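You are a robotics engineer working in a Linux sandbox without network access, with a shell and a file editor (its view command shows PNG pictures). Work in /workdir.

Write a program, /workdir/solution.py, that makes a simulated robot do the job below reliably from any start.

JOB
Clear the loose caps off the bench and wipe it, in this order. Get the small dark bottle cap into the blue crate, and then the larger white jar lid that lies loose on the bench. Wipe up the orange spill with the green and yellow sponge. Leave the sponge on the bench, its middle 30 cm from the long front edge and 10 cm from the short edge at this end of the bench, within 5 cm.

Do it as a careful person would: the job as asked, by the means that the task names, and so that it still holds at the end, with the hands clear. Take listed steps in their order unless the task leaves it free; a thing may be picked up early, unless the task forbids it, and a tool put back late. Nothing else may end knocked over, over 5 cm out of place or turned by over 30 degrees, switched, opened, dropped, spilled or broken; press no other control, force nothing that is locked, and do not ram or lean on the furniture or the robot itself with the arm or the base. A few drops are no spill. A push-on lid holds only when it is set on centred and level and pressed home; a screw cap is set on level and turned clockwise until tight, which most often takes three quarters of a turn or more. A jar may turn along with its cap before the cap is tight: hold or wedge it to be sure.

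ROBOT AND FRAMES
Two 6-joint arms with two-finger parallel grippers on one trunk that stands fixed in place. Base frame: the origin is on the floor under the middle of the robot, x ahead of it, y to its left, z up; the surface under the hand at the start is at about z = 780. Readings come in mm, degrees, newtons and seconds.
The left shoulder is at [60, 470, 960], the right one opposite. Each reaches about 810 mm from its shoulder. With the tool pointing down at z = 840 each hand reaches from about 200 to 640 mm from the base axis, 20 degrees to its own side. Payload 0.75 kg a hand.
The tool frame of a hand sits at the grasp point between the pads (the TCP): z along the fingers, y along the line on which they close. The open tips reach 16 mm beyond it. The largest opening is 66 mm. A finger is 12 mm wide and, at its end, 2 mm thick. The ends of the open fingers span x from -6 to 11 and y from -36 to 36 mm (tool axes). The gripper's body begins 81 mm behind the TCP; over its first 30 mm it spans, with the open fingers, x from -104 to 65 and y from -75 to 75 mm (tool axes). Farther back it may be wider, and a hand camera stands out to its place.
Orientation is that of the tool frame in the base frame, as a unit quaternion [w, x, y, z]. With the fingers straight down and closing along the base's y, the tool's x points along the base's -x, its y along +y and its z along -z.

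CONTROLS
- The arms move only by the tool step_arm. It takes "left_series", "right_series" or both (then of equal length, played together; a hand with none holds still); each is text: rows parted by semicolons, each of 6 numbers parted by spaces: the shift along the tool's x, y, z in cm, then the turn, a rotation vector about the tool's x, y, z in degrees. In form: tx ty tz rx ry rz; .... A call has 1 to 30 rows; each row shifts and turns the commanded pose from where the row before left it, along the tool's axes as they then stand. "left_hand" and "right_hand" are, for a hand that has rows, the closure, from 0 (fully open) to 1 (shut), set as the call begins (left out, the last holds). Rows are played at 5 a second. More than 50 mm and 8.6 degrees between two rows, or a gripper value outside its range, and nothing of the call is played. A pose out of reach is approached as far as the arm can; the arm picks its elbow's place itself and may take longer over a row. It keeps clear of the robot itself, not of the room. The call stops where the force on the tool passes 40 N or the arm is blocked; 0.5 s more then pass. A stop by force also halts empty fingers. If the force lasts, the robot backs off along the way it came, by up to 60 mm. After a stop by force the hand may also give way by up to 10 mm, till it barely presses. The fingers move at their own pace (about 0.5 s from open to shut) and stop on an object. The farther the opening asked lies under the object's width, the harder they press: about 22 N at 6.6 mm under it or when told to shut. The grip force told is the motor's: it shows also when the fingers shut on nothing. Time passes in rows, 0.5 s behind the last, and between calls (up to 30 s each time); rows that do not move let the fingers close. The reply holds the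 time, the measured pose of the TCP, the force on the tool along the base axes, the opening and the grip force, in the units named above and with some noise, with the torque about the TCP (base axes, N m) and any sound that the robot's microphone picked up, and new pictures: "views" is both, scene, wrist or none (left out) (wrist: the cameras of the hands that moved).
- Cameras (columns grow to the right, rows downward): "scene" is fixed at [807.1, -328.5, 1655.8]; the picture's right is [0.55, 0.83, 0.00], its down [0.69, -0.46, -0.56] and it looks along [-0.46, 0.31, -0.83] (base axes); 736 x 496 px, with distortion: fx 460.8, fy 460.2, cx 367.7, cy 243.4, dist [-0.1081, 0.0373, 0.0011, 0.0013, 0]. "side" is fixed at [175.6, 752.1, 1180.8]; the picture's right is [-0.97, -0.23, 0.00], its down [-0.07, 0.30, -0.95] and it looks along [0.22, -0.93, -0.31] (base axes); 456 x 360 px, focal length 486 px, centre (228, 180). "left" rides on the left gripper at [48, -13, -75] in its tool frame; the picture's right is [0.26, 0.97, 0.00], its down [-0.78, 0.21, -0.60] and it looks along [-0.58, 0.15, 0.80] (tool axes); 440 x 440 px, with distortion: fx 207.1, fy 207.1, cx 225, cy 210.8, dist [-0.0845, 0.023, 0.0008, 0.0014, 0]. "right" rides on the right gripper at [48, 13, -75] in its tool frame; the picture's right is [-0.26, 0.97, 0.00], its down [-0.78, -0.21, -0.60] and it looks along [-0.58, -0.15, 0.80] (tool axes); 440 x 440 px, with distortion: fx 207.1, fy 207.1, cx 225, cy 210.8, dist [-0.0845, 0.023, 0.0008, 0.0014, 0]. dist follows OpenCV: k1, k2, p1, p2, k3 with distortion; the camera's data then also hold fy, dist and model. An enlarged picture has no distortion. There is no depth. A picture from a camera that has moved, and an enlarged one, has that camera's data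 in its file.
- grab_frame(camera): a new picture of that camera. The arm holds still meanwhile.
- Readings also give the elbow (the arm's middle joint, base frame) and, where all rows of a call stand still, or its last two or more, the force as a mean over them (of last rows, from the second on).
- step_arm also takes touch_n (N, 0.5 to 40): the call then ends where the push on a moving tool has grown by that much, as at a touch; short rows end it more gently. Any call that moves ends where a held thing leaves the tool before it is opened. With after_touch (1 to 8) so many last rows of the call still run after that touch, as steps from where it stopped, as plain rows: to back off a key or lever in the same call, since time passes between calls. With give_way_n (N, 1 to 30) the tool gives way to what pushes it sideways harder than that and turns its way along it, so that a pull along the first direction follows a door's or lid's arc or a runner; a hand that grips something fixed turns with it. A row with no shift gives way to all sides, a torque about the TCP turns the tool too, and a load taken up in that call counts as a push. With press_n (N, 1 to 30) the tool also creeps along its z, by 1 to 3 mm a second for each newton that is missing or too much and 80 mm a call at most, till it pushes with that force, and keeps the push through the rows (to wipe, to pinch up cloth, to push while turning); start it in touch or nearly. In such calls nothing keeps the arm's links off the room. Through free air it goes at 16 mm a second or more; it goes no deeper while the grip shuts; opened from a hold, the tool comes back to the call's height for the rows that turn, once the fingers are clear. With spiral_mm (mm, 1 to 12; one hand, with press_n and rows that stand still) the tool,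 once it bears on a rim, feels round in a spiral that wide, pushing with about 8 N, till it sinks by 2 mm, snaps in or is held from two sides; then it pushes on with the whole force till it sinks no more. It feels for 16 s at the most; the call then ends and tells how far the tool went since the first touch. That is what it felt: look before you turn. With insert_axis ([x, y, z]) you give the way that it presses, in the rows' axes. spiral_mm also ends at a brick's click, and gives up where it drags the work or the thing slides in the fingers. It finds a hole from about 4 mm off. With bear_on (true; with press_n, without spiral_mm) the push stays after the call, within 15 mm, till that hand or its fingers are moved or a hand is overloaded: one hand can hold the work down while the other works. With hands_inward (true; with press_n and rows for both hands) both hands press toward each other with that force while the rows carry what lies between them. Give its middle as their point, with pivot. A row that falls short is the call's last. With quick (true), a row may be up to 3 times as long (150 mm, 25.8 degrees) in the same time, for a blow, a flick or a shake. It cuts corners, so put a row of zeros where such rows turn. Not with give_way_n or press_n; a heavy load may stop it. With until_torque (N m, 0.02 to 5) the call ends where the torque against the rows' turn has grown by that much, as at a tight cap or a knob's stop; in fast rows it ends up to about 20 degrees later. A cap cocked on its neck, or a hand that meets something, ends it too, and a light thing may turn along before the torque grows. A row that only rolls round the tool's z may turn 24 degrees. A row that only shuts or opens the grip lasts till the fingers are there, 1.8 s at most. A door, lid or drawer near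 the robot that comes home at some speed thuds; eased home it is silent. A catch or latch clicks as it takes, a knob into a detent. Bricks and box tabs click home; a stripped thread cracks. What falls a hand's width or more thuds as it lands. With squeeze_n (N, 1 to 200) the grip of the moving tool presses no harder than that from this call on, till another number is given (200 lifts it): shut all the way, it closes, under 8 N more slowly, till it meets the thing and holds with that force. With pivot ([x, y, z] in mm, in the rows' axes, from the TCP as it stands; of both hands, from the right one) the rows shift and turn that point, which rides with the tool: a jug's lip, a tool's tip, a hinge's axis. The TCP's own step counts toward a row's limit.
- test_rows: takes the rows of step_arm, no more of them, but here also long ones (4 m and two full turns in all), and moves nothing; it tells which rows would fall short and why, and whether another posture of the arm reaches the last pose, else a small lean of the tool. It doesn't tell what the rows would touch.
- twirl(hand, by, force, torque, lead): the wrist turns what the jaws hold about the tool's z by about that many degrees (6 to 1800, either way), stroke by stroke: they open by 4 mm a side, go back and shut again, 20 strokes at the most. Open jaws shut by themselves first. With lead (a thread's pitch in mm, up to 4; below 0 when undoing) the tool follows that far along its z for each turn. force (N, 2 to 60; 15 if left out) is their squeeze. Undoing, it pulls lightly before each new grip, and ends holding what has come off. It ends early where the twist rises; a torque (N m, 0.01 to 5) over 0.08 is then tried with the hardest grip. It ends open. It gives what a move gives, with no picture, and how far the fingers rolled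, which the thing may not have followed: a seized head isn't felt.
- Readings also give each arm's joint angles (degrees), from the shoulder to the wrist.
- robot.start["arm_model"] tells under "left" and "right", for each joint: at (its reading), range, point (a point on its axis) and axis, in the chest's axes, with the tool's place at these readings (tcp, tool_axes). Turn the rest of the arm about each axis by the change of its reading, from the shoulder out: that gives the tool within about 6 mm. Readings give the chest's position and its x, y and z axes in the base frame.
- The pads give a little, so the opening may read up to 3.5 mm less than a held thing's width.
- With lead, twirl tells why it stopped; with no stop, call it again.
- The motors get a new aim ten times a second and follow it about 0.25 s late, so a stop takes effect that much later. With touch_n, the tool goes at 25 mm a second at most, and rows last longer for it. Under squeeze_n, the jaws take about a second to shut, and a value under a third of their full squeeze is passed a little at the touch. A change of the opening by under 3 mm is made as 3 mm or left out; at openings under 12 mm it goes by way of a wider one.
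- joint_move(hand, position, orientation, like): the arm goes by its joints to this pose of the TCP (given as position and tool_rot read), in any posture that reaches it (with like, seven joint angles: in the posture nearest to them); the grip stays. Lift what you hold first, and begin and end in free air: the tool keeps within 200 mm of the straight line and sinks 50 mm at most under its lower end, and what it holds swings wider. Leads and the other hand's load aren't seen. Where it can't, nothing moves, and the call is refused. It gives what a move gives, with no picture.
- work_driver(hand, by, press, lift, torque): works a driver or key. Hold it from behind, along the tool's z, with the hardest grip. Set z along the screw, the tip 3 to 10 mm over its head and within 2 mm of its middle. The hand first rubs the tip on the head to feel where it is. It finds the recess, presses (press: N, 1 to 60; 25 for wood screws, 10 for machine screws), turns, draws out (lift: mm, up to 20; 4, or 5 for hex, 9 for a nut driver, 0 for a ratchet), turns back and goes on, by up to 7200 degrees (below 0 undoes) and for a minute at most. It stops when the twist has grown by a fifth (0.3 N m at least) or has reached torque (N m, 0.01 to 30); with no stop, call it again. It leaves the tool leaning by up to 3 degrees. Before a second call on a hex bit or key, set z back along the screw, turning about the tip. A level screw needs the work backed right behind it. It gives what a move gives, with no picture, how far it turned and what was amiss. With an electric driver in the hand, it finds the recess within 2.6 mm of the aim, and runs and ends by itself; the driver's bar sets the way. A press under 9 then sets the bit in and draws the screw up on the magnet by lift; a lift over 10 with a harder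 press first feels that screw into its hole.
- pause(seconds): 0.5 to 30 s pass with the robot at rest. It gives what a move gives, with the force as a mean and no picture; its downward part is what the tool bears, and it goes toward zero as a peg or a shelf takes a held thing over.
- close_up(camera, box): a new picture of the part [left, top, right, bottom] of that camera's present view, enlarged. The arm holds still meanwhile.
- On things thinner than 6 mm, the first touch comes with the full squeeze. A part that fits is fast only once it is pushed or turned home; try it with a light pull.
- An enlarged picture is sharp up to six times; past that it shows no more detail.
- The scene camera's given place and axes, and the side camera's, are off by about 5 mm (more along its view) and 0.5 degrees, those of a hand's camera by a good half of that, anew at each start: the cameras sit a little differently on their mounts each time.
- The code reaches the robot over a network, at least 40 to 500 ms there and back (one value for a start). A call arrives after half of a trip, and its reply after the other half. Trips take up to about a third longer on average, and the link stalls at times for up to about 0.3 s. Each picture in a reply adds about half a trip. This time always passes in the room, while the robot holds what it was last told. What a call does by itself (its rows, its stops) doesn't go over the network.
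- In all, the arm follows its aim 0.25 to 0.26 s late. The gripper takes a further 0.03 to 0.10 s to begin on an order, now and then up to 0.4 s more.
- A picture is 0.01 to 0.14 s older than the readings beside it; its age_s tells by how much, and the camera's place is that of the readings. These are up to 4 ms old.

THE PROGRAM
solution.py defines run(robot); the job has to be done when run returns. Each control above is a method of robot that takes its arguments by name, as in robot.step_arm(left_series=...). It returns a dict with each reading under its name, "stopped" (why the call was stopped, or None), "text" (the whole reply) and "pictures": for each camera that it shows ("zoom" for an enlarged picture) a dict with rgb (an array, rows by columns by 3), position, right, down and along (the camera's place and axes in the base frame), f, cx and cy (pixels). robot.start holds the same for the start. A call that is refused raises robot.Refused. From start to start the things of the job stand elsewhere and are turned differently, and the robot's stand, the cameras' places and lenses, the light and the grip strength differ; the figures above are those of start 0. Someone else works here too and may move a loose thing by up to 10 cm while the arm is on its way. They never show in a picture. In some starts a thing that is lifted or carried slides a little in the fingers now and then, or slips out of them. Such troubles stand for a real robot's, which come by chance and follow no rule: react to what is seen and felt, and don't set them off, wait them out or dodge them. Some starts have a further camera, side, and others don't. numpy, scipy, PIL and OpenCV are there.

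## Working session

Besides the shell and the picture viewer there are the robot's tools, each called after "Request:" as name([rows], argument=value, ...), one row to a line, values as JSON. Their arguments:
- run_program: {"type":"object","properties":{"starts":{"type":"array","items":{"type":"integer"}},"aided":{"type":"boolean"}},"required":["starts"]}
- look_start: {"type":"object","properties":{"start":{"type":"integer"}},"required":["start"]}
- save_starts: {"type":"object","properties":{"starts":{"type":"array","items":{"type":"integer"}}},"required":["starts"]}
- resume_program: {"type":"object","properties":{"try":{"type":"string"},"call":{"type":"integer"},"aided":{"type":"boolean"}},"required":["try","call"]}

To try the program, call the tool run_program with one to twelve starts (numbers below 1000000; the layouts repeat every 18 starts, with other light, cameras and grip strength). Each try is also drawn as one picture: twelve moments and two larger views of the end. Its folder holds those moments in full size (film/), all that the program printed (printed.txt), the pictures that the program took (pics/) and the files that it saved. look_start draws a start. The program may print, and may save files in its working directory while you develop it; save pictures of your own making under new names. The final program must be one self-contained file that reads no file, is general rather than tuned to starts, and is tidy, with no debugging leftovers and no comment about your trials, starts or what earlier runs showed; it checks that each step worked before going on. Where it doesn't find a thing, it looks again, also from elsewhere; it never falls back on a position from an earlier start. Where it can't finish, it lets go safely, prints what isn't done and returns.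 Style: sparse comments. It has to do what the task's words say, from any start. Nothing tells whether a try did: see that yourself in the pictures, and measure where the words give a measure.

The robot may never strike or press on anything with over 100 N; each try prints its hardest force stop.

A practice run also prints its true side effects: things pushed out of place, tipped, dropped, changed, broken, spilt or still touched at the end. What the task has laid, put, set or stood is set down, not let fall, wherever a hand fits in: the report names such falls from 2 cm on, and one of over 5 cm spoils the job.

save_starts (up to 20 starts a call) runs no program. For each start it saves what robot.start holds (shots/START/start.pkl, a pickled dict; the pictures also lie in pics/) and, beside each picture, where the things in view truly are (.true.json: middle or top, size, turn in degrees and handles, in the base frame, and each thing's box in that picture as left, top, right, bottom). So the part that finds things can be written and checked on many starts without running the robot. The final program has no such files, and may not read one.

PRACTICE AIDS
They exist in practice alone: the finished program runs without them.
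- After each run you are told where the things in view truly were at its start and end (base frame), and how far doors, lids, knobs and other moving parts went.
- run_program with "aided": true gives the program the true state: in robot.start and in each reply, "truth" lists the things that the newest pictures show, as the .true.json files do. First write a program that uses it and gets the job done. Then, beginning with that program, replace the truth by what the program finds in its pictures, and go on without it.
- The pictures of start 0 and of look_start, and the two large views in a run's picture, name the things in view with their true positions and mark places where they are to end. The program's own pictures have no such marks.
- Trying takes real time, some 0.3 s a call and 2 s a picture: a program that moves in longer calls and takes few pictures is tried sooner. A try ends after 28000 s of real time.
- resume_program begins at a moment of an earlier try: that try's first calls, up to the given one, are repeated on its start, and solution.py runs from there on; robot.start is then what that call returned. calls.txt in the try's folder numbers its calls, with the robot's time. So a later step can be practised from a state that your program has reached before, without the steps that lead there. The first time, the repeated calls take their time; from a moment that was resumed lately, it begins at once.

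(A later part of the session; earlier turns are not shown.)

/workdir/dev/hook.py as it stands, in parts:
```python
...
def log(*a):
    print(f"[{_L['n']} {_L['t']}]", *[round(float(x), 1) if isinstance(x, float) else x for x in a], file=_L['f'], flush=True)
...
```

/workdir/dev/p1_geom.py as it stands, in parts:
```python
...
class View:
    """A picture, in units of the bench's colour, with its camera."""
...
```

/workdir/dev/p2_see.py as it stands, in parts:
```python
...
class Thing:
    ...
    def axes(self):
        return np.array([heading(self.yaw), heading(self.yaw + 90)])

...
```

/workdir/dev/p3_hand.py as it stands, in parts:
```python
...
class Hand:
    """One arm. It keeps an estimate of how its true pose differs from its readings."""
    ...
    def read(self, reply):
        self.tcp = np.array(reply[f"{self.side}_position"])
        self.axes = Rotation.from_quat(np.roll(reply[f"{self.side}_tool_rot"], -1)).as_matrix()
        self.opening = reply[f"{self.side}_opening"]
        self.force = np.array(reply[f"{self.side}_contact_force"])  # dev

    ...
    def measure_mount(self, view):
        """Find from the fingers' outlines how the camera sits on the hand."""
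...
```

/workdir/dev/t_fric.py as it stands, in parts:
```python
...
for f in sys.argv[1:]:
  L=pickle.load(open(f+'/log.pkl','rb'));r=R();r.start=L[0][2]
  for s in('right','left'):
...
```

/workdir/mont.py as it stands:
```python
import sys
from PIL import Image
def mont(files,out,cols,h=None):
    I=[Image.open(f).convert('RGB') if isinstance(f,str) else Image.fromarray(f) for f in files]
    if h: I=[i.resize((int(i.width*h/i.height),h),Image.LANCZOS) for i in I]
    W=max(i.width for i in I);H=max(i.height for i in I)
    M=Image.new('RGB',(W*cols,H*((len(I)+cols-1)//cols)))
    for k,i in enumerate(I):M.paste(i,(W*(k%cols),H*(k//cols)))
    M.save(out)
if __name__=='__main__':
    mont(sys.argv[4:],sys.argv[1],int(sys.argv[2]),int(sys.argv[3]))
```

Request:
run_program(starts=[19,20,25,31], aided=true)

```text
start 19: the program ran to its end; ended at 258 s after 120 calls; force stops 0; side effects: none; picture: runs/006_start19/film.png
truly, at the start (base frame, mm): lid middle [350.0, -20.0, 788.0], turned -90.0 degrees; sample crate middle [421.0, -221.0, 830.0], turned -99.0 degrees; lid middle [490.0, -20.0, 787.0], turned -90.0 degrees; sponge middle [387.0, 220.0, 796.0]; lab bench middle [727.0, -1615.0, 390.0], turned -90.0 degrees; sample bag middle [505.0, -167.0, 845.0], turned -9.0 degrees; sample bag middle [509.0, -182.0, 848.0], turned -9.0 degrees; sample bag middle [498.0, -216.0, 845.0], turned -9.0 degrees; sample bag middle [512.0, -205.0, 841.0], turned -9.0 degrees; sample bag middle [500.0, -240.0, 837.0], turned -9.0 degrees; sample bag middle [504.0, -253.0, 842.0], turned -9.0 degrees; sample bag middle [489.0, -274.0, 836.0], turned -9.0 degrees; drinking glass middle [639.0, 71.0, 838.0], turned -90.0 degrees; drink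 bottle middle [669.0, -135.0, 892.0], turned -37.0 degrees
truly, at the end (base frame, mm): lid middle [388.0, -235.0, 792.0], turned -61.0 degrees; sample crate middle [421.0, -221.0, 830.0], turned -99.0 degrees; lid middle [332.0, -185.0, 791.0], turned 59.0 degrees; sponge middle [558.0, 167.0, 796.0]; lab bench middle [727.0, -1615.0, 390.0], turned -90.0 degrees; sample bag middle [338.0, -492.0, 783.0], turned 2.0 degrees; sample bag middle [382.0, -538.0, 790.0], turned -6.0 degrees; sample bag middle [411.0, -495.0, 783.0], turned 2.0 degrees; sample bag middle [489.0, -274.0, 836.0], turned -9.0 degrees; sample bag middle [504.0, -253.0, 842.0], turned -9.0 degrees; sample bag middle [500.0, -240.0, 837.0], turned -9.0 degrees; sample bag middle [498.0, -216.0, 845.0], turned -9.0 degrees; sample bag middle [512.0, -205.0, 841.0], turned -9.0 degrees; sample bag middle [509.0, -182.0, 848.0], turned -9.0 degrees; test order form middle [524.0, -460.0, 780.0], its own corners [[493.0, -564.0, 780.0], [612.0, -523.0, 780.0], [554.0, -357.0, 780.0], [436.0, -397.0, 780.0]], 100% lying open; sample bag middle [506.0, -167.0, 845.0], turned -9.0 degrees
Trouble: the cap is not where it was
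Trouble: the cap is not where it was
Done.

start 20: the program ran to its end; ended at 531 s after 220 calls; force stops 0; side effects: sponge tipped; picture: runs/006_start20/film.png
truly, at the start (base frame, mm): lid middle [400.0, -20.0, 788.0], turned -90.0 degrees; sample crate middle [481.0, -193.0, 830.0], turned -96.0 degrees; lid middle [540.0, -20.0, 787.0], turned -90.0 degrees; sponge middle [435.0, 200.0, 796.0]; lab bench middle [777.0, -1615.0, 390.0], turned -90.0 degrees; sample bag middle [562.0, -134.0, 845.0], turned -6.0 degrees; sample bag middle [567.0, -149.0, 848.0], turned -6.0 degrees; sample bag middle [557.0, -184.0, 845.0], turned -6.0 degrees; sample bag middle [571.0, -172.0, 841.0], turned -6.0 degrees; sample bag middle [561.0, -208.0, 837.0], turned -6.0 degrees; sample bag middle [551.0, -242.0, 836.0], turned -6.0 degrees; sample bag middle [566.0, -220.0, 842.0], turned -6.0 degrees
truly, at the end (base frame, mm): lid middle [450.0, -207.0, 792.0], turned -34.0 degrees; sample crate middle [482.0, -192.0, 830.0], turned -96.0 degrees; lid middle [392.0, -182.0, 791.0], turned 38.0 degrees; sponge middle [594.0, 159.0, 812.0]; lab bench middle [777.0, -1615.0, 390.0], turned -90.0 degrees; sample bag middle [388.0, -492.0, 783.0], turned 2.0 degrees; sample bag middle [432.0, -538.0, 790.0], turned -6.0 degrees; sample bag middle [461.0, -495.0, 783.0], turned 2.0 degrees; sample bag middle [553.0, -241.0, 836.0], turned -6.0 degrees; sample bag middle [567.0, -220.0, 842.0], turned -6.0 degrees; sample bag middle [562.0, -207.0, 837.0], turned -6.0 degrees; sample bag middle [558.0, -183.0, 845.0], turned -6.0 degrees; test order form middle [574.0, -460.0, 780.0], its own corners [[543.0, -564.0, 780.0], [662.0,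 -523.0, 780.0], [604.0, -357.0, 780.0], [486.0, -397.0, 780.0]], 100% lying open; sample bag middle [572.0, -171.0, 841.0], turned -6.0 degrees; sample bag middle [568.0, -148.0, 848.0], turned -6.0 degrees
Trouble: the left hand can't reach there
Trouble: the left hand can't reach there
Trouble: the left hand can't reach there
Trouble: the left hand can't reach there
Trouble: the left hand can't reach there
Trouble: the left hand can't reach there
Trouble: the left hand can't reach there
Trouble: the left hand can't reach there
Not done: leave the sponge in its place

start 25: the program ran to its end; ended at 244 s after 95 calls; force stops 0; side effects: none; picture: runs/006_start25/film.png
truly, at the start (base frame, mm): lid middle [350.0, -70.0, 788.0], turned -90.0 degrees; sample crate middle [421.0, -271.0, 830.0], turned -99.0 degrees; lid middle [490.0, -70.0, 787.0], turned -90.0 degrees; sponge middle [443.0, 136.0, 796.0]; lab bench middle [727.0, -1665.0, 390.0], turned -90.0 degrees; sample bag middle [505.0, -217.0, 845.0], turned -9.0 degrees; sample bag middle [509.0, -232.0, 848.0], turned -9.0 degrees; sample bag middle [498.0, -266.0, 845.0], turned -9.0 degrees; drink bottle middle [588.0, -80.0, 892.0], turned -124.0 degrees; sample bag middle [512.0, -255.0, 841.0], turned -9.0 degrees; sample bag middle [500.0, -290.0, 837.0], turned -9.0 degrees; sample bag middle [504.0, -303.0, 842.0], turned -9.0 degrees; drinking glass middle [639.0, 21.0, 838.0], turned -90.0 degrees; sample bag middle [489.0, -324.0, 836.0], turned -9.0 degrees
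truly, at the end (base frame, mm): lid middle [384.0, -285.0, 792.0], turned -62.0 degrees; sample crate middle [421.0, -271.0, 830.0], turned -99.0 degrees; lid middle [326.0, -244.0, 791.0], turned 68.0 degrees; sponge middle [550.0, 119.0, 796.0]; lab bench middle [727.0, -1665.0, 390.0], turned -90.0 degrees; sample bag middle [338.0, -542.0, 783.0], turned 2.0 degrees; sample bag middle [489.0, -324.0, 836.0], turned -9.0 degrees; sample bag middle [504.0, -303.0, 842.0], turned -9.0 degrees; sample bag middle [500.0, -290.0, 837.0], turned -9.0 degrees; sample bag middle [498.0, -266.0, 845.0], turned -9.0 degrees; sample bag middle [411.0, -545.0, 783.0], turned 2.0 degrees; sample bag middle [382.0, -588.0, 790.0], turned -6.0 degrees; sample bag middle [512.0, -255.0, 841.0], turned -9.0 degrees; sample bag middle [509.0, -232.0, 848.0], turned -9.0 degrees; sample bag middle [506.0, -217.0, 845.0], turned -9.0 degrees; test order form middle [524.0, -510.0, 780.0], its own corners [[494.0, -614.0, 780.0], [612.0, -573.0, 780.0], [554.0, -406.0, 780.0], [436.0, -447.0, 780.0]], 100% lying open
Done.

start 31: the program ran to its end; ended at 520 s after 219 calls; force stops 0; side effects: sponge tipped; picture: runs/006_start31/film.png
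truly, at the start (base frame, mm): lid middle [400.0, 30.0, 788.0], turned -90.0 degrees; sample crate middle [439.0, -158.0, 830.0], turned 99.0 degrees; lid middle [540.0, 30.0, 787.0], turned -90.0 degrees; sponge middle [508.0, 248.0, 796.0]; lab bench middle [777.0, -1565.0, 390.0], turned -90.0 degrees; sample bag middle [350.0, -153.0, 842.0], turned -171.0 degrees; sample bag middle [358.0, -129.0, 836.0], turned -171.0 degrees; sample bag middle [358.0, -164.0, 837.0], turned -171.0 degrees; sample bag middle [367.0, -186.0, 845.0], turned -171.0 degrees; sample bag middle [358.0, -201.0, 841.0], turned -171.0 degrees; sample bag middle [367.0, -223.0, 848.0], turned -171.0 degrees; sample bag middle [375.0, -235.0, 845.0], turned -171.0 degrees; drink bottle middle [669.0, 24.0, 892.0], turned -71.0 degrees
truly, at the end (base frame, mm): lid middle [462.0, -139.0, 792.0], turned 81.0 degrees; sample crate middle [439.0, -158.0, 830.0], turned 99.0 degrees; lid middle [525.0, -144.0, 791.0], turned -90.0 degrees; sponge middle [598.0, 222.0, 812.0]; lab bench middle [777.0, -1565.0, 390.0], turned -90.0 degrees; sample bag middle [375.0, -235.0, 845.0], turned -171.0 degrees; sample bag middle [367.0, -223.0, 848.0], turned -171.0 degrees; sample bag middle [388.0, -442.0, 783.0], turned 2.0 degrees; sample bag middle [358.0, -201.0, 841.0], turned -171.0 degrees; sample bag middle [367.0, -186.0, 845.0], turned -171.0 degrees; sample bag middle [432.0, -488.0, 790.0], turned -6.0 degrees; sample bag middle [358.0, -164.0, 837.0], turned -171.0 degrees; sample bag middle [350.0, -153.0, 842.0], turned -171.0 degrees; sample bag middle [461.0, -445.0, 783.0], turned 2.0 degrees; sample bag middle [358.0, -129.0, 836.0], turned -171.0 degrees; test order form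 middle [574.0, -410.0, 780.0], its own corners [[543.0, -514.0, 780.0], [662.0, -473.0, 780.0], [604.0, -307.0, 780.0], [486.0, -347.0, 780.0]], 100% lying open
Trouble: the left hand can't reach there
Trouble: the left hand can't reach there
Trouble: the left hand can't reach there
Trouble: the left hand can't reach there
Trouble: the left hand can't reach there
Trouble: the left hand can't reach there
Trouble: the left hand can't reach there
Trouble: the left hand can't reach there
Not done: leave the sponge in its place
```

```bash
cd /workdir && for s in 19 20 25 31; do tail -1 runs/006_start$s/out.txt; done; awk '/grasp sponge/{p=1} p' runs/006_start20/out.txt | head -62 | cut -c1-200
```

```text
[120 258.5] real 514.3
[220 531.2] real 760.5
[95 243.8] real 491.8
[219 520.1] real 738.1
[80 176.5] grasp sponge [423.4 196.3 794.    0.    0.   89.7] 99.0
[80 176.5] travel right [ 250. -390. 1060.    0.    0.    0.] via 1060.0 margin 11.5
[82 187.4]       moved right 46 [ 244.6 -393.  1059.     1.3   -1.3    0.5] off [-5.4 -3.  -1.   1.3 -1.3] lead 1.9 F [10.   5.1  7.4] 66.0
[82 187.4] travel left [423.4 196.3 964.    0.    0.   89.7] via 1060.0 margin 77.0
[83 192.8]       moved left 24 [420.8 198.2 964.7  -0.5  -0.6  89.7] off [-2.6  1.9  0.7 -0.5 -0.6] lead 0.0 F [ 4.1 -1.8  5.7] 65.5
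[86 197.8]       moved left 7 [422.6 195.7 866.2  -0.4  -0.6  89.8] off [-0.9 -0.6  0.2 -0.4 -0.6] lead 0.0 F [ 4.4 -2.8  6. ] 65.5
[87 198.6] sight sponge (array([-0.1,  0.1]), 0.2, 0.88) err [-8.3  1.  -2.8  2.1 -3.2 -1.2  1.7] 0
[87 198.6]    miss [-3.1  0.4] 49.3
[88 200.9]       moved left 8 [422.6 195.4 832.7  -0.2  -0.6  89.4] off [-0.7 -1.   0.7 -0.2 -0.6] lead 0.0 F [ 4.1 -3.5  5.7] 65.5
[89 201.7] sight sponge (array([-0.,  0.]), 0.3, 0.93) err [-8.   0.8 -2.3  2.3 -3.  -1.2  2. ] 0
[89 201.7]    miss [-0.9  0.8] 16.9
[90 202.8]       moved left 2 [423.7 195.6 824.9  -0.5  -0.4  89.5] off [ 0.3 -0.7  0.9 -0.5 -0.4] lead 0.0 F [ 3.7 -2.8  5.9] 65.5
[91 203.6] sight sponge (array([-0.,  0.]), 0.2, 0.98) err [-8.1  0.5 -2.3  2.3 -2.9 -1.2  2.1] 0
[91 203.6]    miss [-0.6  0.4] 7.9
[92 205.9]       moved left 8 [426.2 196.4 807.6  -0.7  -0.8  89.7] off [ 2.8  0.   2.6 -0.7 -0.8] lead 0.0 F [ 5.5 -3.8  7.7] 65.7
[93 207.5]       true sponge [443. 201. 814.] 
[93 207.5]       moved left 5 [426.  196.6 794.8  -0.8  -1.   90. ] off [ 2.5  0.3  0.8 -0.8 -1. ] lead 0.0 F [ 5.9 -2.9  6.8] 65.8
[94 212.7]       true sponge [431. 200. 812.] 
[94 212.7]    gripped 21.0 [-1.4  1.1 -4.9 -0.4 -0.3  0.1] [0.1 1.6 2.9]
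[95 214.5]       true sponge [428. 202. 834.] 
[95 214.5]       moved left 6 [418.7 199.6 811.   -0.2   0.   89.9] off [-4.8  3.3 -8.  -0.2  0. ] lead 1.9 F [-2.3  0.7 -8.7] 20.8
[95 214.5] strokes 24.3 (8, array([442.4,  14.5, 789.1,  -0.3,   0.3,  45. ]), array([398.5,  58.4, 789.1,  -0.3,   0.3,  45. ]))
[95 214.5] travel left [442.4  14.5 814.1  -0.3   0.3  45. ] via 819.0 margin 13.7
[96 218.2]       true sponge [450.  20. 832.] 
[96 218.2]       moved left 15 [440.2  18.9 810.   -4.9  -3.8  45.1] off [-2.2  4.4 -4.  -0.2 -0.1] lead 0.0 F [-5.8  6.5  3. ] 20.7
[97 219.6]       true sponge [452.  16. 820.] 
[97 219.6]       moved left 4 [441.5  14.6 798.   -4.1  -3.2  45.3] off [-0.9  0.1 -1.   0.2  0.2] lead 0.0 F [-9.9 12.4  3.2] 20.7
[98 221.0]       true sponge [453.  13. 812.] 
[98 221.0]       moved left 4 [443.9  11.7 788.8  -4.8  -3.6  45.3] off [ 1.6 -2.8  6.8 -0.7 -0.5] lead 0.0 F [-2.7  3.6  9.1] 20.8
[99 227.6]       true sponge [466.  48. 810.] 
[100 234.2]       true sponge [472. 113. 810.] 
[101 236.6]       true sponge [420.  62. 810.] 
[101 236.6]       moved left 69 [408.2  61.8 786.2  -0.6  -0.5  45.4] off [ 9.7  3.5  4.2 -0.4 -0.8] lead 0.1 F [-9.8 16.1  5. ] 20.8
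[102 243.2]       true sponge [449.  61. 810.] 
[103 249.8]       true sponge [511.  69. 811.] 
[104 252.3]       true sponge [459.  16. 811.] 
[104 252.3]       moved left 69 [449.3  14.7 788.3  -4.4  -3.8  45.1] off [ 6.9  0.2  6.3 -0.4 -0.7] lead 0.5 F [ 9.  -6.8  6.6] 20.8
[105 254.5]       true sponge [454.  15. 831.] 
[105 254.5]       moved left 7 [444.1  13.6 809.   -4.6  -3.5  45. ] off [ 1.7 -0.9 -5.   0.1  0.2] lead 1.9 F [ 22.7 -25.1  -3.8] 20.8
[105 254.5] setting [586.3 162.2 798.4  -9.5  -8.  130. ] 34.9 (12.0, 0.0)
[105 254.5] travel left [586.3 162.2 823.4  -9.5  -8.  130. ] via 823.4 margin 10.7
[106 259.6]       true sponge [587. 164. 840.] 
[106 259.6]       moved left 22 [585.2 159.6 819.1  -9.6  -7.6 129.6] off [-1.2 -2.6 -4.2 -0.1  0.4] lead 0.0 F [-30.7  14.4  -0.4] 20.8
[108 260.4] wet 0 of 4260
[108 260.4] wet 0 of 4260
[109 261.5]       true sponge [588. 163. 837.] 
[109 261.5]       moved left 1 [586.3 159.1 816.   -9.7  -7.5 129.6] off [-0.1 -3.2 -0.3 -0.2  0.4] lead 0.0 F [-5.3  2.1  4. ] 20.8
[110 262.7]       true sponge [589. 167. 827.] 
[110 262.7]       moved left 3 [586.9 162.6 805.7  -9.8  -7.8 129.8] off [ 0.6  0.3  0.4 -0.3  0.2] lead 0.0 F [ 7.9 -5.6  4.3] 20.8
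[111 264.1]       true sponge [589. 167. 820.] 
[111 264.1]       moved left 4 [587.6 162.7 798.4  -9.9  -8.  129.9] off [ 1.2  0.4  1.5 -0.4 -0. ] lead 0.0 F [ 5.8 -3.7  5.2] 20.8
[111 264.1]    put [ 1.2  0.4  0.  -0.4 -0.  -0.1] [ 5.8 -3.7  5.2]
[112 266.5]       true sponge [594. 159. 812.] 
[113 268.7]       moved left 8 [583.1 164.2 816.3  -9.6  -6.7 129.8] off [ -3.2   2.  -12.1  -0.1   1.2] lead 1.9 F [-4.1  2.  -8.7] 65.8
[114 270.5]       moved left 6 [584.6 164.9 877.9 -10.5  -9.  129.9] off [ -1.7   2.6 -10.5   0.1   1.2] lead 1.9 F [-3.   0.9 -8.5] 65.8
[116 271.3] travel left [ 250.  390. 1060.    0.    0.    0.] via 1060.0 margin 57.1
[118 281.0]       moved left 41 [ 249.6  391.9 1062.5   -1.4   -1.3    0.1] off [-0.4  1.9  2.5 -1.4 -1.3] lead 1.9 F [ 9.8 -4.5  6.8] 65.8
[118 281.0] travel right [ 440.   -60.  1050.   -10.    17.3   30. ] via 1060.0 margin 77.0
[119 285.6]       moved right 20 [ 438.3  -66.4 1048.5   16.9   -9.2   29.7] off [-1.7 -6.4 -1.5  0.2 -0.1] lead 0.0 F [-13.  -14.9  -8.2] 66.0
[120 286.4] travel right [ 250. -390. 1060.    0.    0.    0.] via 1060.0 margin 77.0
[121 290.9]       moved right 19 [ 247.5 -392.  1060.3    1.6   -1.4   -0.3] off [-2.5 -2.   0.3  1.6 -1.4] lead 1.9 F [9.8 5.7 6.2] 66.0
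[121 290.9] travel left [ 480.   100.  1050.    10.    17.3  -30. ] via 1060.0 margin 77.0
```

```bash
cd /workdir && grep -v moved runs/006_start19/out.txt | head -60 | cut -c1-180
```

```text
[1 0]       true lid38.0 [350. -20. 788.] 0
[1 0]       true sample crate225.0 [ 421. -221.  830.] 0
[1 0]       true lid56.0 [490. -20. 787.] 0
[1 0]       true sponge [387. 220. 796.] 
[1 0]       true drinking glass78.0 [639.  71. 838.] 0
[1 0]       true drink bottle64.0 [ 669. -135.  892.] 0
[1 0] survey crate [ 418.3 -218.6] 350.8 0.7 was None
[1 0] survey sponge [(array([382.9, 224.7]), 97, 0.66)] was None
[1 0] survey cap [(array([345.2, -16.4]), -13, 1.0)] was None
[1 0] survey lid [(array([486.9, -16.7]), -4, 1.0)] was None
[3 2.6] survey bottle [(array([ 666., -130.]), 0, 1.53)] was None
[3 2.6] survey glass [(array([636.,  76.]), 0, 1.93)] was None
[3 2.6] corner (array([253.3, 272. ]), 0.0)
[3 2.6] grasp cap right [345.2 -16.4 788.   -7.5  -2.7 -70. ] 27.5
[3 2.6] travel left [ 250.  390. 1060.    0.    0.    0.] via 1060.0 margin 77.0
[4 10.5] travel right [345.2 -16.4 958.   -7.5  -2.7 -70. ] via 1054.6 margin 67.0
[9 23.4] sight cap (array([-0. , -0.1]), 27.6, 0.98) err [-11.7   3.8  -1.3   3.7   3.4  -0.2   0.4] 1
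[9 23.4]    miss [-1.   2.4] 56.7
[11 26.8] sight cap (array([-0., -0.]), 29.0, 0.85) err [-11.5   3.7  -1.5   3.6   3.3  -0.2   0.4] 1
[11 26.8]    miss [-0.4  1.4] 16.5
[13 28.9] sight cap None err [-11.1   3.9  -1.6   3.6   3.2  -0.2   0.5] 2
[13 28.9] TROUBLE the cap is not where it was
[17 35.1] survey cap [(array([345.9, -16.5]), 0, 0.95)] was None
[17 35.1] grasp cap right [345.9 -16.5 788.   -7.5  -2.7 -70. ] 27.5
[17 35.1] travel right [345.9 -16.5 958.   -7.5  -2.7 -70. ] via 958.0 margin 35.3
[22 44.3] sight cap (array([-0. , -0.1]), -10.9, 0.98) err [-10.6   4.2  -1.5   3.6   3.5  -0.3   0.3] 2
[22 44.3]    miss [ 0.6 -1.9] 50.8
[24 47.6] sight cap (array([ 0., -0.]), 9.5, 0.83) err [-10.6   4.3  -1.7   3.6   3.3  -0.3   0.4] 3
[24 47.6]    miss [-0.2  0.7] 14.4
[26 49.8] sight cap None err [-10.4   4.3  -1.6   3.6   3.2  -0.3   0.4] 4
[26 49.8] TROUBLE the cap is not where it was
[30 55.9] survey cap [(array([346. , -16.5]), 2, 0.98)] was None
[30 55.9] grasp cap right [346.  -16.5 788.   -7.5  -2.7 -70. ] 27.5
[30 55.9] travel right [346.  -16.5 958.   -7.5  -2.7 -70. ] via 958.0 margin 35.2
[35 65.5] sight cap (array([-0. , -0.1]), -13.8, 0.96) err [-10.    4.6  -1.3   3.6   3.4  -0.3   0.3] 4
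[35 65.5]    miss [0.1 0.4] 50.5
[37 68.8] sight cap (array([ 0., -0.]), 16.0, 0.92) err [-10.2   4.3  -1.6   3.6   3.3  -0.3   0.4] 5
[37 68.8]    miss [ 0.2 -0.2] 15.1
[39 71.0] sight cap (array([-0.1, -0.1]), 0.2, 0.37) err [-10.2   4.4  -1.7   3.6   3.2  -0.3   0.5] 6
[39 71.0]    miss [-0.3  0.5] 8.9
[42 78.2]       true lid38.0 [345. -21. 788.] 0
[42 78.2]    gripped 36.6 [-4.5 -1.2 -1.6  0.3  0.   0.5] [ 1.1  4.9 10.8]
[43 80.0]       true lid38.0 [346. -24. 803.] 0
[43 80.0] setting [ 384.3 -228.4  793.7  -11.4  -14.   -39.2] 13.1 (-18.0, -8.0)
[43 80.0]    in crate at [-32. -15.]
[43 80.0] travel right [ 384.3 -228.4  928.7  -11.4  -14.   -39.2] via 928.7 margin 7.3
[44 85.9]       true lid38.0 [ 384. -232.  925.] 10
[47 92.5]       true lid38.0 [ 386. -234.  810.] 11
[48 93.7]       true lid38.0 [ 386. -235.  801.] 11
[49 95.0]       true lid38.0 [ 387. -235.  795.] 10
[49 95.0]    put [ 0.8  0.1  1.1  0.9 -0.5 -0.2] [0.3 2.5 9.9]
[50 97.2]       true lid38.0 [ 388. -235.  792.] 0
[54 102.2] stowed cap [ 384. -232.] 1.0
[54 102.2] grasp lid right [486.9 -16.7 788.   -5.6 -31.5 -10. ] 14.4
[54 102.2] travel right [486.9 -16.7 958.   -5.6 -31.5 -10. ] via 958.0 margin 3.8
[60 115.9] sight lid (array([ 0. , -0.1]), 15.6, 0.73) err [-7.9 -0.4 -6.4  2.6  3.1 -0.5  0.2] 6
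[60 115.9]    miss [ 1.6 -3.8] 50.1
[62 119.1] sight lid (array([-0.,  0.]), 13.4, 0.8) err [-7.9 -1.  -6.5  2.5  3.2 -0.5  0.1] 7
[62 119.1]    miss [ 0.3 -0.3] 15.2
[64 121.2] sight lid (array([-0. ,  0.1]), -4.9, 0.81) err [-7.7 -1.3 -6.6  2.5  3.3 -0.5  0.1] 8
```

View /workdir/runs/006_start20/film.png

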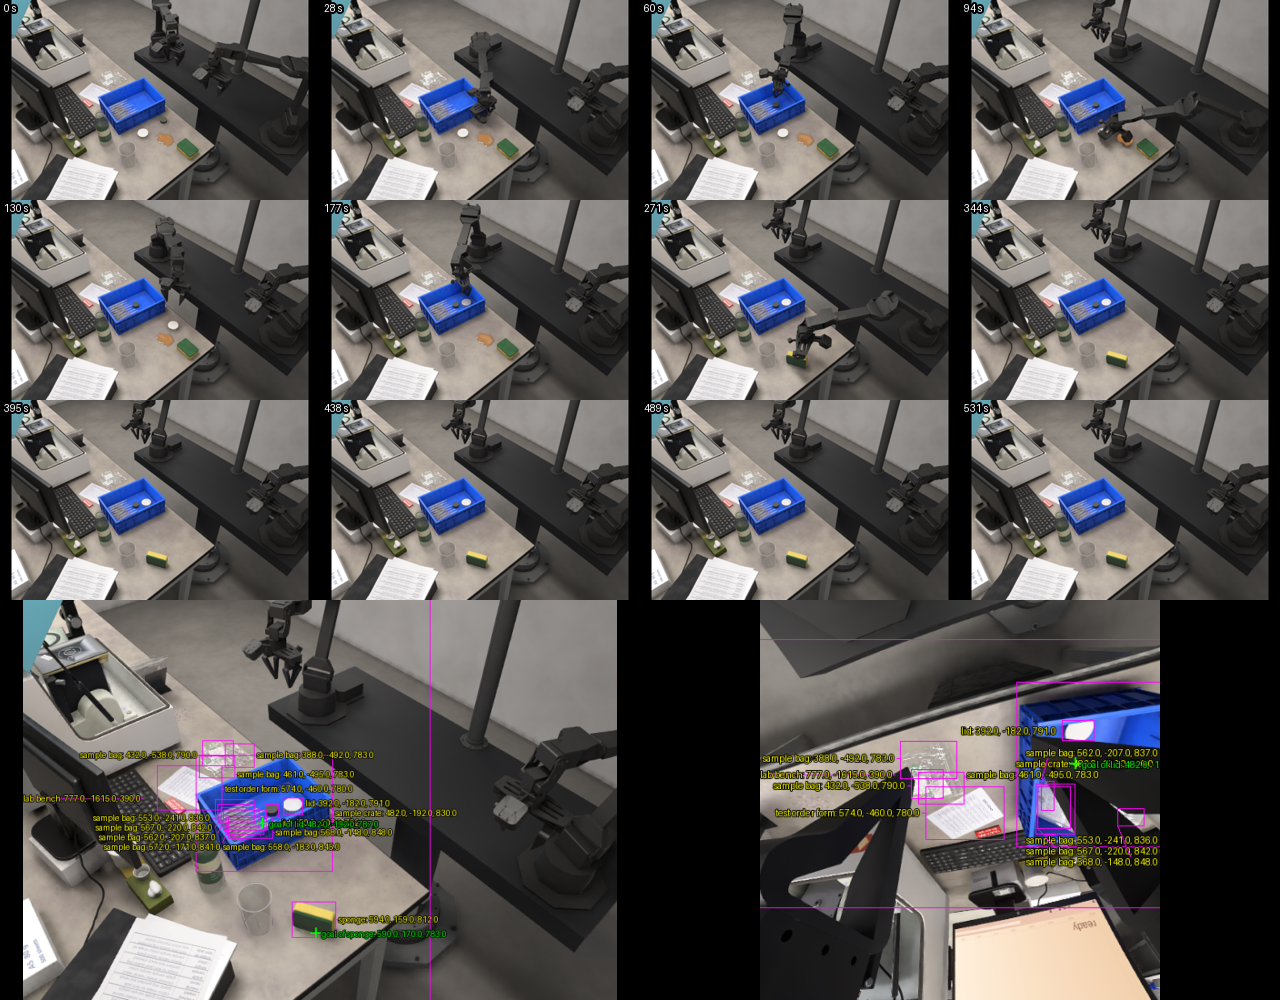

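```bash
cd /workdir && for s in 31 19 25; do echo == $s; awk '/grasp sponge/{p=1} p' runs/006_start$s/out.txt | awk '/sight/{q=1} q{print} /strokes/{exit}' | tail -12| cut -c1-170; done; ls runs/006_start19/snap* runs/006_start20/snap*  runs/006_start31/snap* | sed 's/.*start//' | tr '\n' ' '
```

```text
== 31
[91 202.5]    miss [0.9 2. ] 6.6
[92 203.4]       moved left 1 [502.3 247.9 821.   -0.3   0.1  89.7] off [ 0.1 -0.4  0.  -0.3  0.1] lead 0.0 F [-11.2   5.8   3.1] 65.9
[93 204.2] sight sponge (array([-0., -0.]), -0.0, 0.86) err [-5.5  7.9 -1.5 -1.1  4.4  0.8  1. ] 8
[93 204.2]    miss [-0.2 -0.5] 5.0
[94 206.3]       moved left 7 [505.9 245.9 809.9  -0.6  -0.4  89.6] off [ 3.8 -2.3  4.9 -0.6 -0.4] lead 0.0 F [ 1.9 -2.9  5.9] 65.9
[95 207.9]       true sponge [503. 248. 804.] 
[95 207.9]       moved left 5 [501.5 247.9 794.4  -0.4  -0.3  89.6] off [-0.6 -0.3  0.4 -0.4 -0.3] lead 0.0 F [-0.7 -1.3  9.1] 65.9
[96 213.3]       true sponge [507. 253. 812.] 
[96 213.3]    gripped 21.1 [-1.5  0.6 -4.3 -0.6 -0.1  0.3] [-3.7  2.3  2.7]
[97 215.2]       true sponge [504. 254. 832.] 
[97 215.2]       moved left 6 [498.1 250.5 809.9  -0.4   0.1  89.6] off [-4.   2.4 -9.1 -0.4  0.1] lead 1.9 F [ 1.4 -1.  -8.4] 20.7
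[97 215.2] strokes 28.3 (6, array([475.4,  60.3, 789.7,  -0.6,   0.2,  75. ]), array([457.1, 197.5, 789.7,  -0.6,   0.2,  75. ]))
== 19
[89 183.0]       moved left 8 [383.  223.6 832.1  -0.7  -0.6 -83.1] off [ 0.1 -1.1  0.1 -0.7 -0.6] lead 0.0 F [ 2.5 -2.2  5.7] 66.0
[90 183.7] sight sponge (array([-0. ,  0.1]), 0.0, 0.93) err [-1.6  9.7 -4.7  3.1  0.1 -0.3  0.8] 4
[90 183.7]    miss [ 1.9 -0.6] 16.5
[91 184.9]       moved left 2 [383.1 223.1 824.   -0.7  -0.5 -83.1] off [ 0.2 -1.7  0.  -0.7 -0.5] lead 0.0 F [ 2.1 -2.4  5.9] 66.0
[92 185.6] sight sponge (array([0., 0.]), -0.0, 0.93) err [-1.8  9.7 -4.5  3.1  0.1 -0.3  0.8] 5
[92 185.6]    miss [ 1.4 -0.3] 7.9
[93 188.2]       moved left 9 [383.1 226.  805.6  -0.5  -0.4 -82.8] off [ 0.2  1.3  0.6 -0.5 -0.4] lead 0.0 F [ 3.1 -2.1  6. ] 66.0
[94 189.8]       moved left 5 [383.8 225.2 794.2  -0.5  -0.4 -82.6] off [ 0.9  0.5  0.2 -0.5 -0.4] lead 0.0 F [ 3.  -1.6  5.4] 66.0
[95 195.2]    gripped 35.6 [-0.5  0.8 -1.9 -0.6 -0.5 -0.1] [-3.3  3.9  5.3]
[96 197.5]       true sponge [384. 223. 814.] 
[96 197.5]       moved left 6 [379.7 227.4 814.3  -0.3  -0.1 -82.9] off [-3.3  2.7 -4.7 -0.3 -0.1] lead 1.9 F [ 2.7 -2.5 -6.7] 31.6
[96 197.5] strokes 27.9 (6, array([ 408.8,  150.5,  792.1,   -0.6,    0.2, -105. ]), array([ 425.6,   15.2,  792.1,   -0.6,    0.2, -105. ]))
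== 25
[63 156.8]       moved left 8 [449.  135.5 831.5  -0.7  -0.4  -1. ] off [ 2.6 -0.8 -0.5 -0.7 -0.4] lead 0.0 F [ 2.6 -2.6  6.8] 66.0
[64 157.8] sight sponge (array([-0. , -0.1]), -0.8, 0.93) err [ 4.3  4.6 -3.1 -1.7  1.9  0.1 -0.7] 4
[64 157.8]    miss [ 2.6 -1. ] 15.2
[65 159.2]       moved left 2 [446.8 136.6 825.1  -0.7  -0.4  -1. ] off [ 0.4  0.3  1.1 -0.7 -0.4] lead 0.0 F [ 4.6 -2.7  5.8] 66.0
[66 160.2] sight sponge (array([ 0.1, -0. ]), -0.8, 0.93) err [ 4.8  4.3 -2.9 -1.6  2.   0.1 -0.9] 5
[66 160.2]    miss [0.6 0.2] 8.8
[67 163.0]       moved left 9 [445.7 135.9 806.   -0.6  -0.6  -1.4] off [-0.8 -0.5  1.  -0.6 -0.6] lead 0.0 F [ 4.3 -2.8  7.6] 66.0
[68 164.8]       moved left 5 [446.  135.2 794.   -0.6  -0.6  -1.5] off [-0.5 -1.2 -0.  -0.6 -0.6] lead 0.0 F [ 3.8 -2.7  5. ] 66.0
[69 168.8]    gripped 34.8 [-0.9 -0.6 -1.6 -0.7 -0.5  0. ] [ 3.9 -4.5  7. ]
[70 170.8]       true sponge [439. 138. 808.] 
[70 170.8]       moved left 6 [442.  139.2 808.3  -0.    0.2  -1.5] off [ -4.4   2.9 -10.7  -0.    0.2] lead 1.9 F [-0.1  0.7 -8.8] 29.6
[70 170.8] strokes 23.4 (8, array([407.4, -32.5, 792.4,   0.4,  -0.4,  45. ]), array([364.5,  10.4, 792.4,   0.4,  -0.4,  45. ]))
19/snap001_7.png 19/snap002_9.png 19/snap003_11.png 19/snap004_13.png 19/snap005_17.png 19/snap006_20.png 19/snap007_22.png 19/snap008_24.png 19/snap009_26.png 19/snap010_30.png 19/snap011_33.png 19/snap012_35.png 19/snap013_37.png 19/snap014_39.png 19/snap015_46.png 19/snap016_54.png 19/snap017_58.png 19/snap018_60.png 19/snap019_62.png 19/snap020_64.png 19/snap021_73.png 19/snap022_81.png 19/snap023_86.png 19/snap024_88.png 19/snap025_90.png 19/snap026_92.png 19/snap027_107.png 19/snap028_107.png 19/snap029_115.png 19/snap030_119.png 19/snap031_119.png 20/snap001_7.png 20/snap002_9.png 20/snap003_11.png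 20/snap004_13.png 20/snap005_20.png 20/snap006_28.png 20/snap007_33.png 20/snap008_35.png 20/snap009_37.png 20/snap010_39.png 20/snap011_52.png 20/snap012_58.png 20/snap013_60.png 20/snap014_62.png 20/snap015_64.png 20/snap016_72.png 20/snap017_80.png 20/snap018_85.png 20/snap019_87.png 20/snap020_89.png 20/snap021_91.png 20/snap022_108.png 20/snap023_108.png 20/snap024_116.png 20/snap025_131.png 20/snap026_144.png 20/snap027_157.png 20/snap028_170.png 20/snap029_183.png 20/snap030_196.png 20/snap031_209.png 31/snap001_7.png 31/snap002_9.png 31/snap003_11.png 31/snap004_13.png 31/snap005_22.png 31/snap006_31.png 31/snap007_36.png 31/snap008_38.png 31/snap009_40.png 31/snap010_42.png 31/snap011_55.png 31/snap012_60.png 31/snap013_62.png 31/snap014_64.png 31/snap015_66.png 31/snap016_73.png 31/snap017_81.png 31/snap018_85.png 31/snap019_87.png 31/snap020_89.png 31/snap021_91.png 31/snap022_93.png 31/snap023_108.png 31/snap024_108.png 31/snap025_116.png 31/snap026_130.png 31/snap027_143.png 31/snap028_156.png 31/snap029_169.png 31/snap030_182.png 31/snap031_195.png 31/snap032_208.png 
```

```bash
cd /workdir && cat > sn.py <<'E'
import sys,glob,pickle
from mont import mont
# usage: sn.py cols height run:call,call ... ; call suffix r = raw picture
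out=[]
for a in sys.argv[3:]:
    r,cs=a.split(':');d=glob.glob('runs/'+r.replace('_','_start'))[0];L=None
    for c in cs.split(','):
        if c.endswith('r'):
            L=L or pickle.load(open(d+'/log.pkl','rb'));out+=[p['rgb'] for p in L[int(c[:-1])][2]['pictures'].values()]
        else:out+=sorted(glob.glob(f'{d}/snap*_{c}.png'))
mont(out,'/tmp/m.png',int(sys.argv[1]),int(sys.argv[2]))
E
python sn.py 4 400 006_19:11,13,107 006_20:91,91r,116r,39 006_31:93,93r,42,116r
```

```text
(no output)
```

View /tmp/m.png

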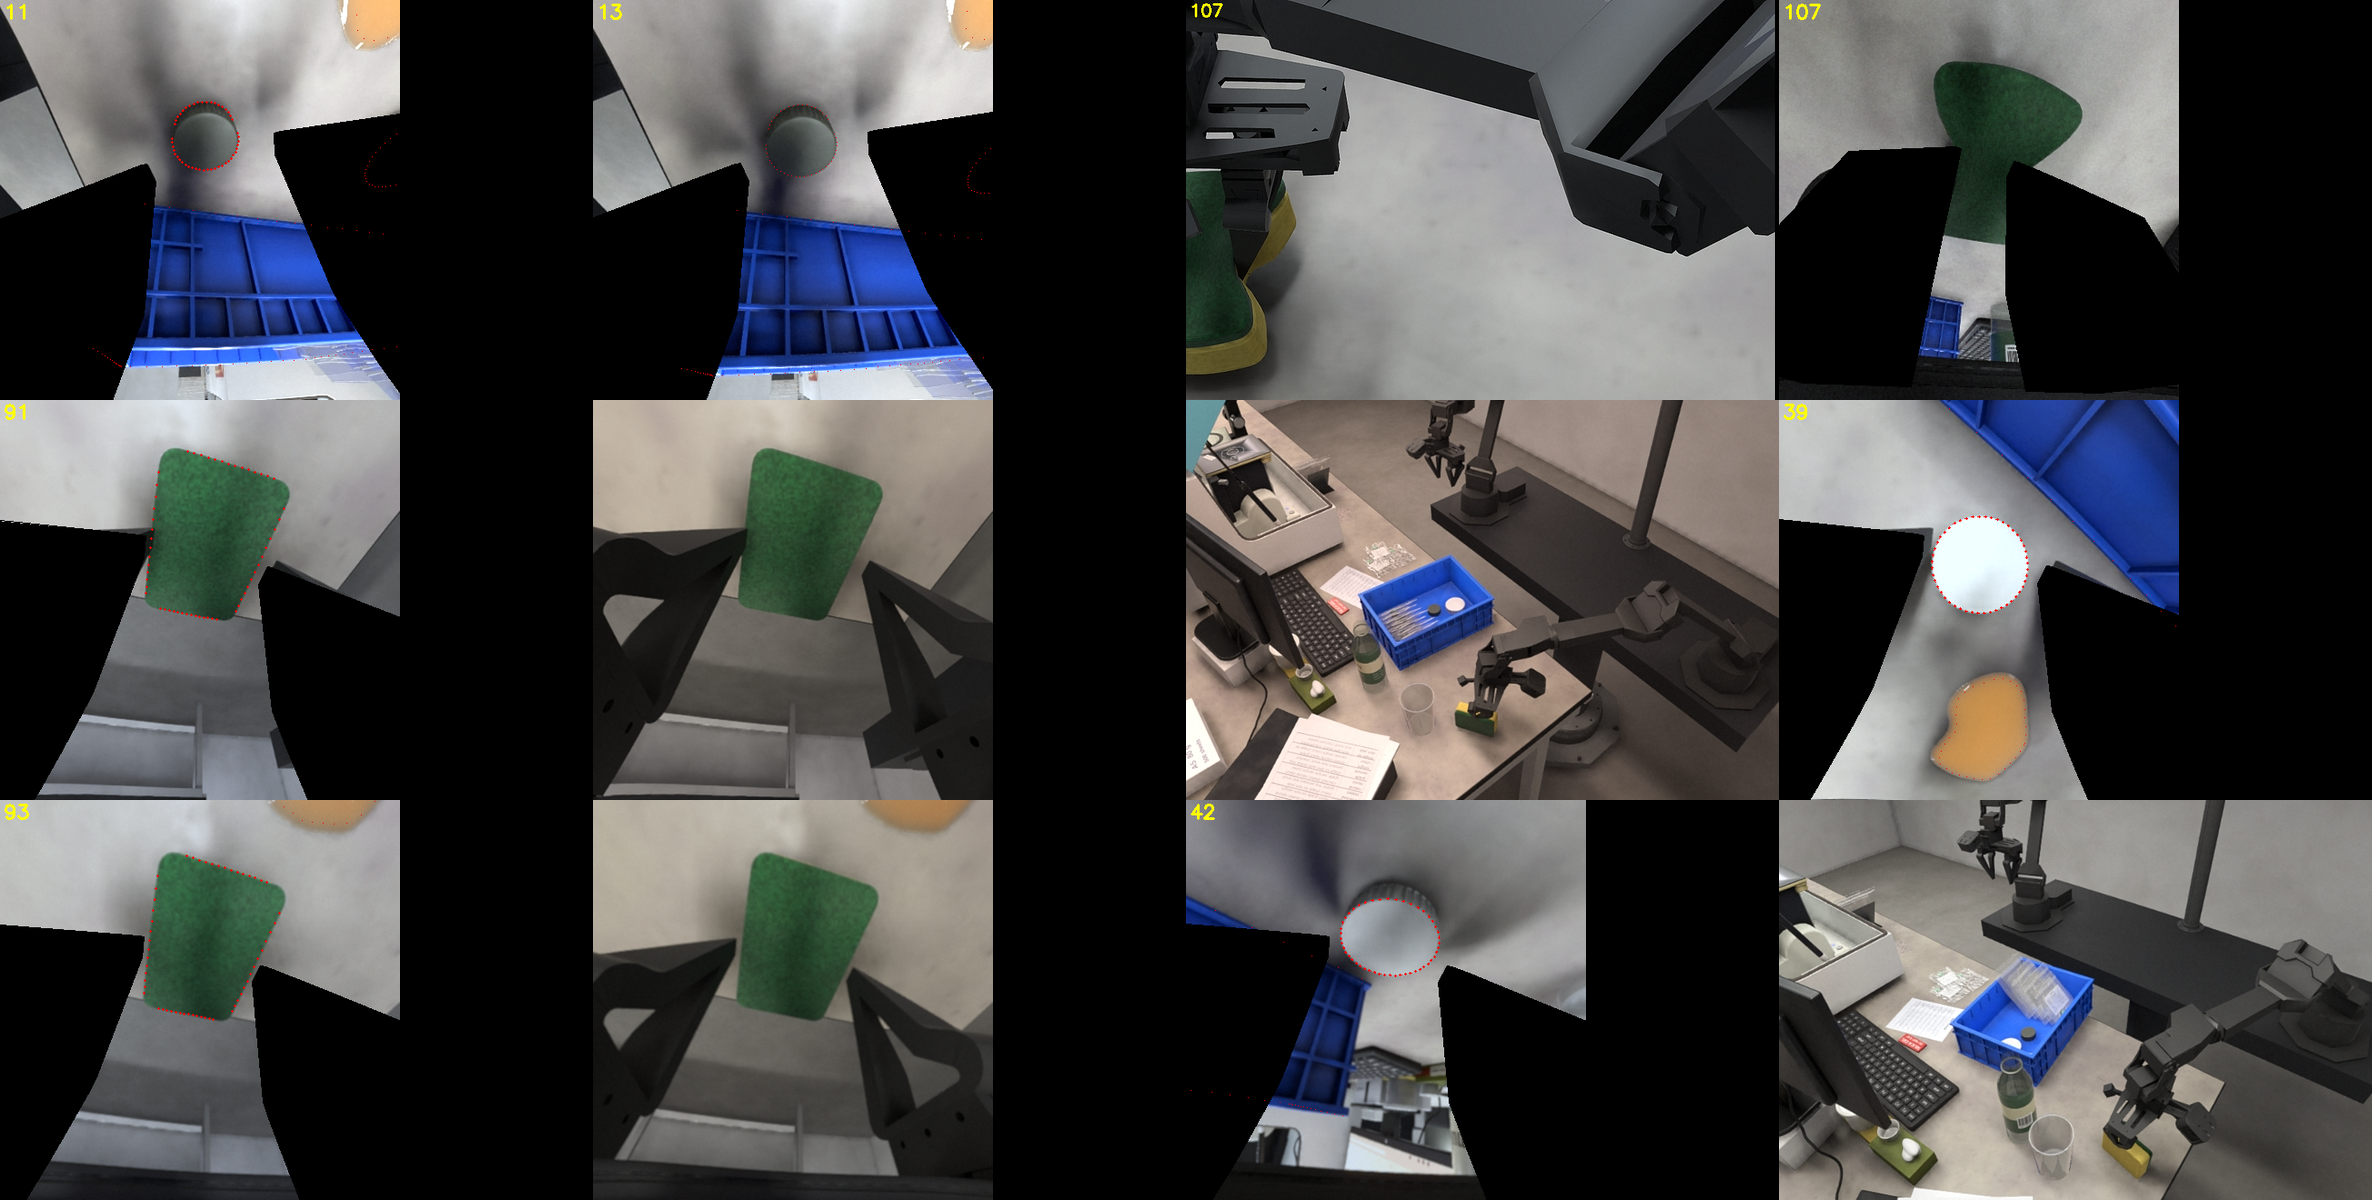

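```bash
cd /workdir && cat > dev/t_mount.py <<'E'
import sys;sys.path[:0]=['dev','.']
from tu import *
from p3_hand import *
import p3_hand
class R:pass
_ls=p3_hand.least_squares;last={}
def ls(*a,**k):
    last['f']=_ls(*a,**k);return last['f']
p3_hand.least_squares=ls
def one(h,rep):
    h.read(rep);v=View(rep['pictures'][h.side]);v.eye,v.axes=(v.eye-h.tcp)@h.axes,h.axes.T@v.axes
    n=len(h.mounts);h.measure_mount(v);return v,last['f'],len(h.mounts)>n
if __name__=='__main__':
  for f in sys.argv[1:]:
    L=pickle.load(open(f+'/log.pkl','rb'));r=R();r.start=L[0][2]
    for s in('left','right'):
        h=Hand(r,s);line=''
        for i,(n,k,rep) in enumerate(L[:120]):
            if s in rep.get('pictures',{}) and rep[s+'_opening']>62:
                v,fit,ok=one(h,rep);line+=f"{i}:{fit.x}{len(fit.fun)-3}/{np.sum(np.abs(fit.fun[:-3])<.8)}{'' if ok else '!'} "
        print(f,s,line)
E
python dev/t_mount.py runs/006_start20 runs/006_start19
```

```text
runs/006_start20 left 0:[-5.1 -3.6 -0.2]32/27! 2:[-5.1 -3.6 -0.4]42/31! 33:[-2.3 -2.7 -6. ]30/26! 35:[-4.5 -3.2 -0.3]34/29! 37:[-14.6  -3.7  -3.3]9/7! 39:[  0.1   2.3 -10. ]15/11! 51:[-2.4 -2.4 -7. ]25/23! 85:[-4.  -3.2  3.9]22/19! 87:[-4.8 -3.7 -0.1]37/31! 89:[-3.1 -2.8  0.9]19/15! 91:[-3.2 -2.7  0.8]21/17! 115:[-4.7 -3.6  0.2]36/29! 
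runs/006_start20 right 0:[ 0.4 -3.5  0.3]42/40 3:[ 0.4 -3.5  0.3]40/39 7:[-0.2 -3.2  0.3]43/43 9:[-0.5 -3.1  0.6]45/45 11:[-0.7 -3.   0.6]43/43 13:[-0.2 -3.2  0.4]42/42 58:[ 0.4 -3.4  0.7]45/45 60:[ 0.3 -3.1  0.5]41/41 62:[ 0.6 -3.5  0.8]46/46 64:[ 0.5 -3.4  0.6]43/43 79:[ 0.2 -2.3  0.3]35/35 
runs/006_start19 left 0:[ 4.4 -1.6 -7.2]42/40 2:[ 4.4 -1.4 -7. ]42/39 86:[ 4.6 -1.1 -6.9]44/42 88:[ 4.4 -1.5 -7.2]44/42 90:[ 4.2 -1.5 -6.9]42/40 92:[ 4.3 -1.5 -7.1]42/41 114:[ 4.5 -1.3 -7.5]42/39 118:[ 4.8 -1.8 -7.4]43/41 
runs/006_start19 right 0:[-1.7 -4.5  2.9]42/38 3:[-1.6 -4.6  2.7]45/39 7:[ 0.8 -2.8 -3.4]23/20! 9:[-8.1 -6.1 21.6]31/26! 11:[-2.1 -5.4  2.8]35/31! 13:[-2.1 -5.1  3.1]39/34 16:[-2.2 -5.3  2.9]31/27! 20:[ 0.1 -3.1 -2.8]25/18! 22:[-2.2 -5.2  3. ]35/32! 24:[-2.2 -5.4  3. ]41/38 26:[-1.8 -5.4  3. ]39/34 29:[-2.1 -5.3  2.9]37/31! 33:[ 0.3 -3.  -2.7]27/21! 35:[-4.2 -1.1 13.1]21/20! 37:[-2.2 -5.4  2.8]37/33 39:[-2.1 -5.4  2.9]41/37 58:[-2.1 -5.   2.3]37/30! 60:[-2.  -5.4  2.6]29/28! 62:[-1.7 -4.9  2.3]43/39 64:[-1.8 -5.   2.8]42/38 80:[-2.6 -4.9  3.4]33/29! 
```

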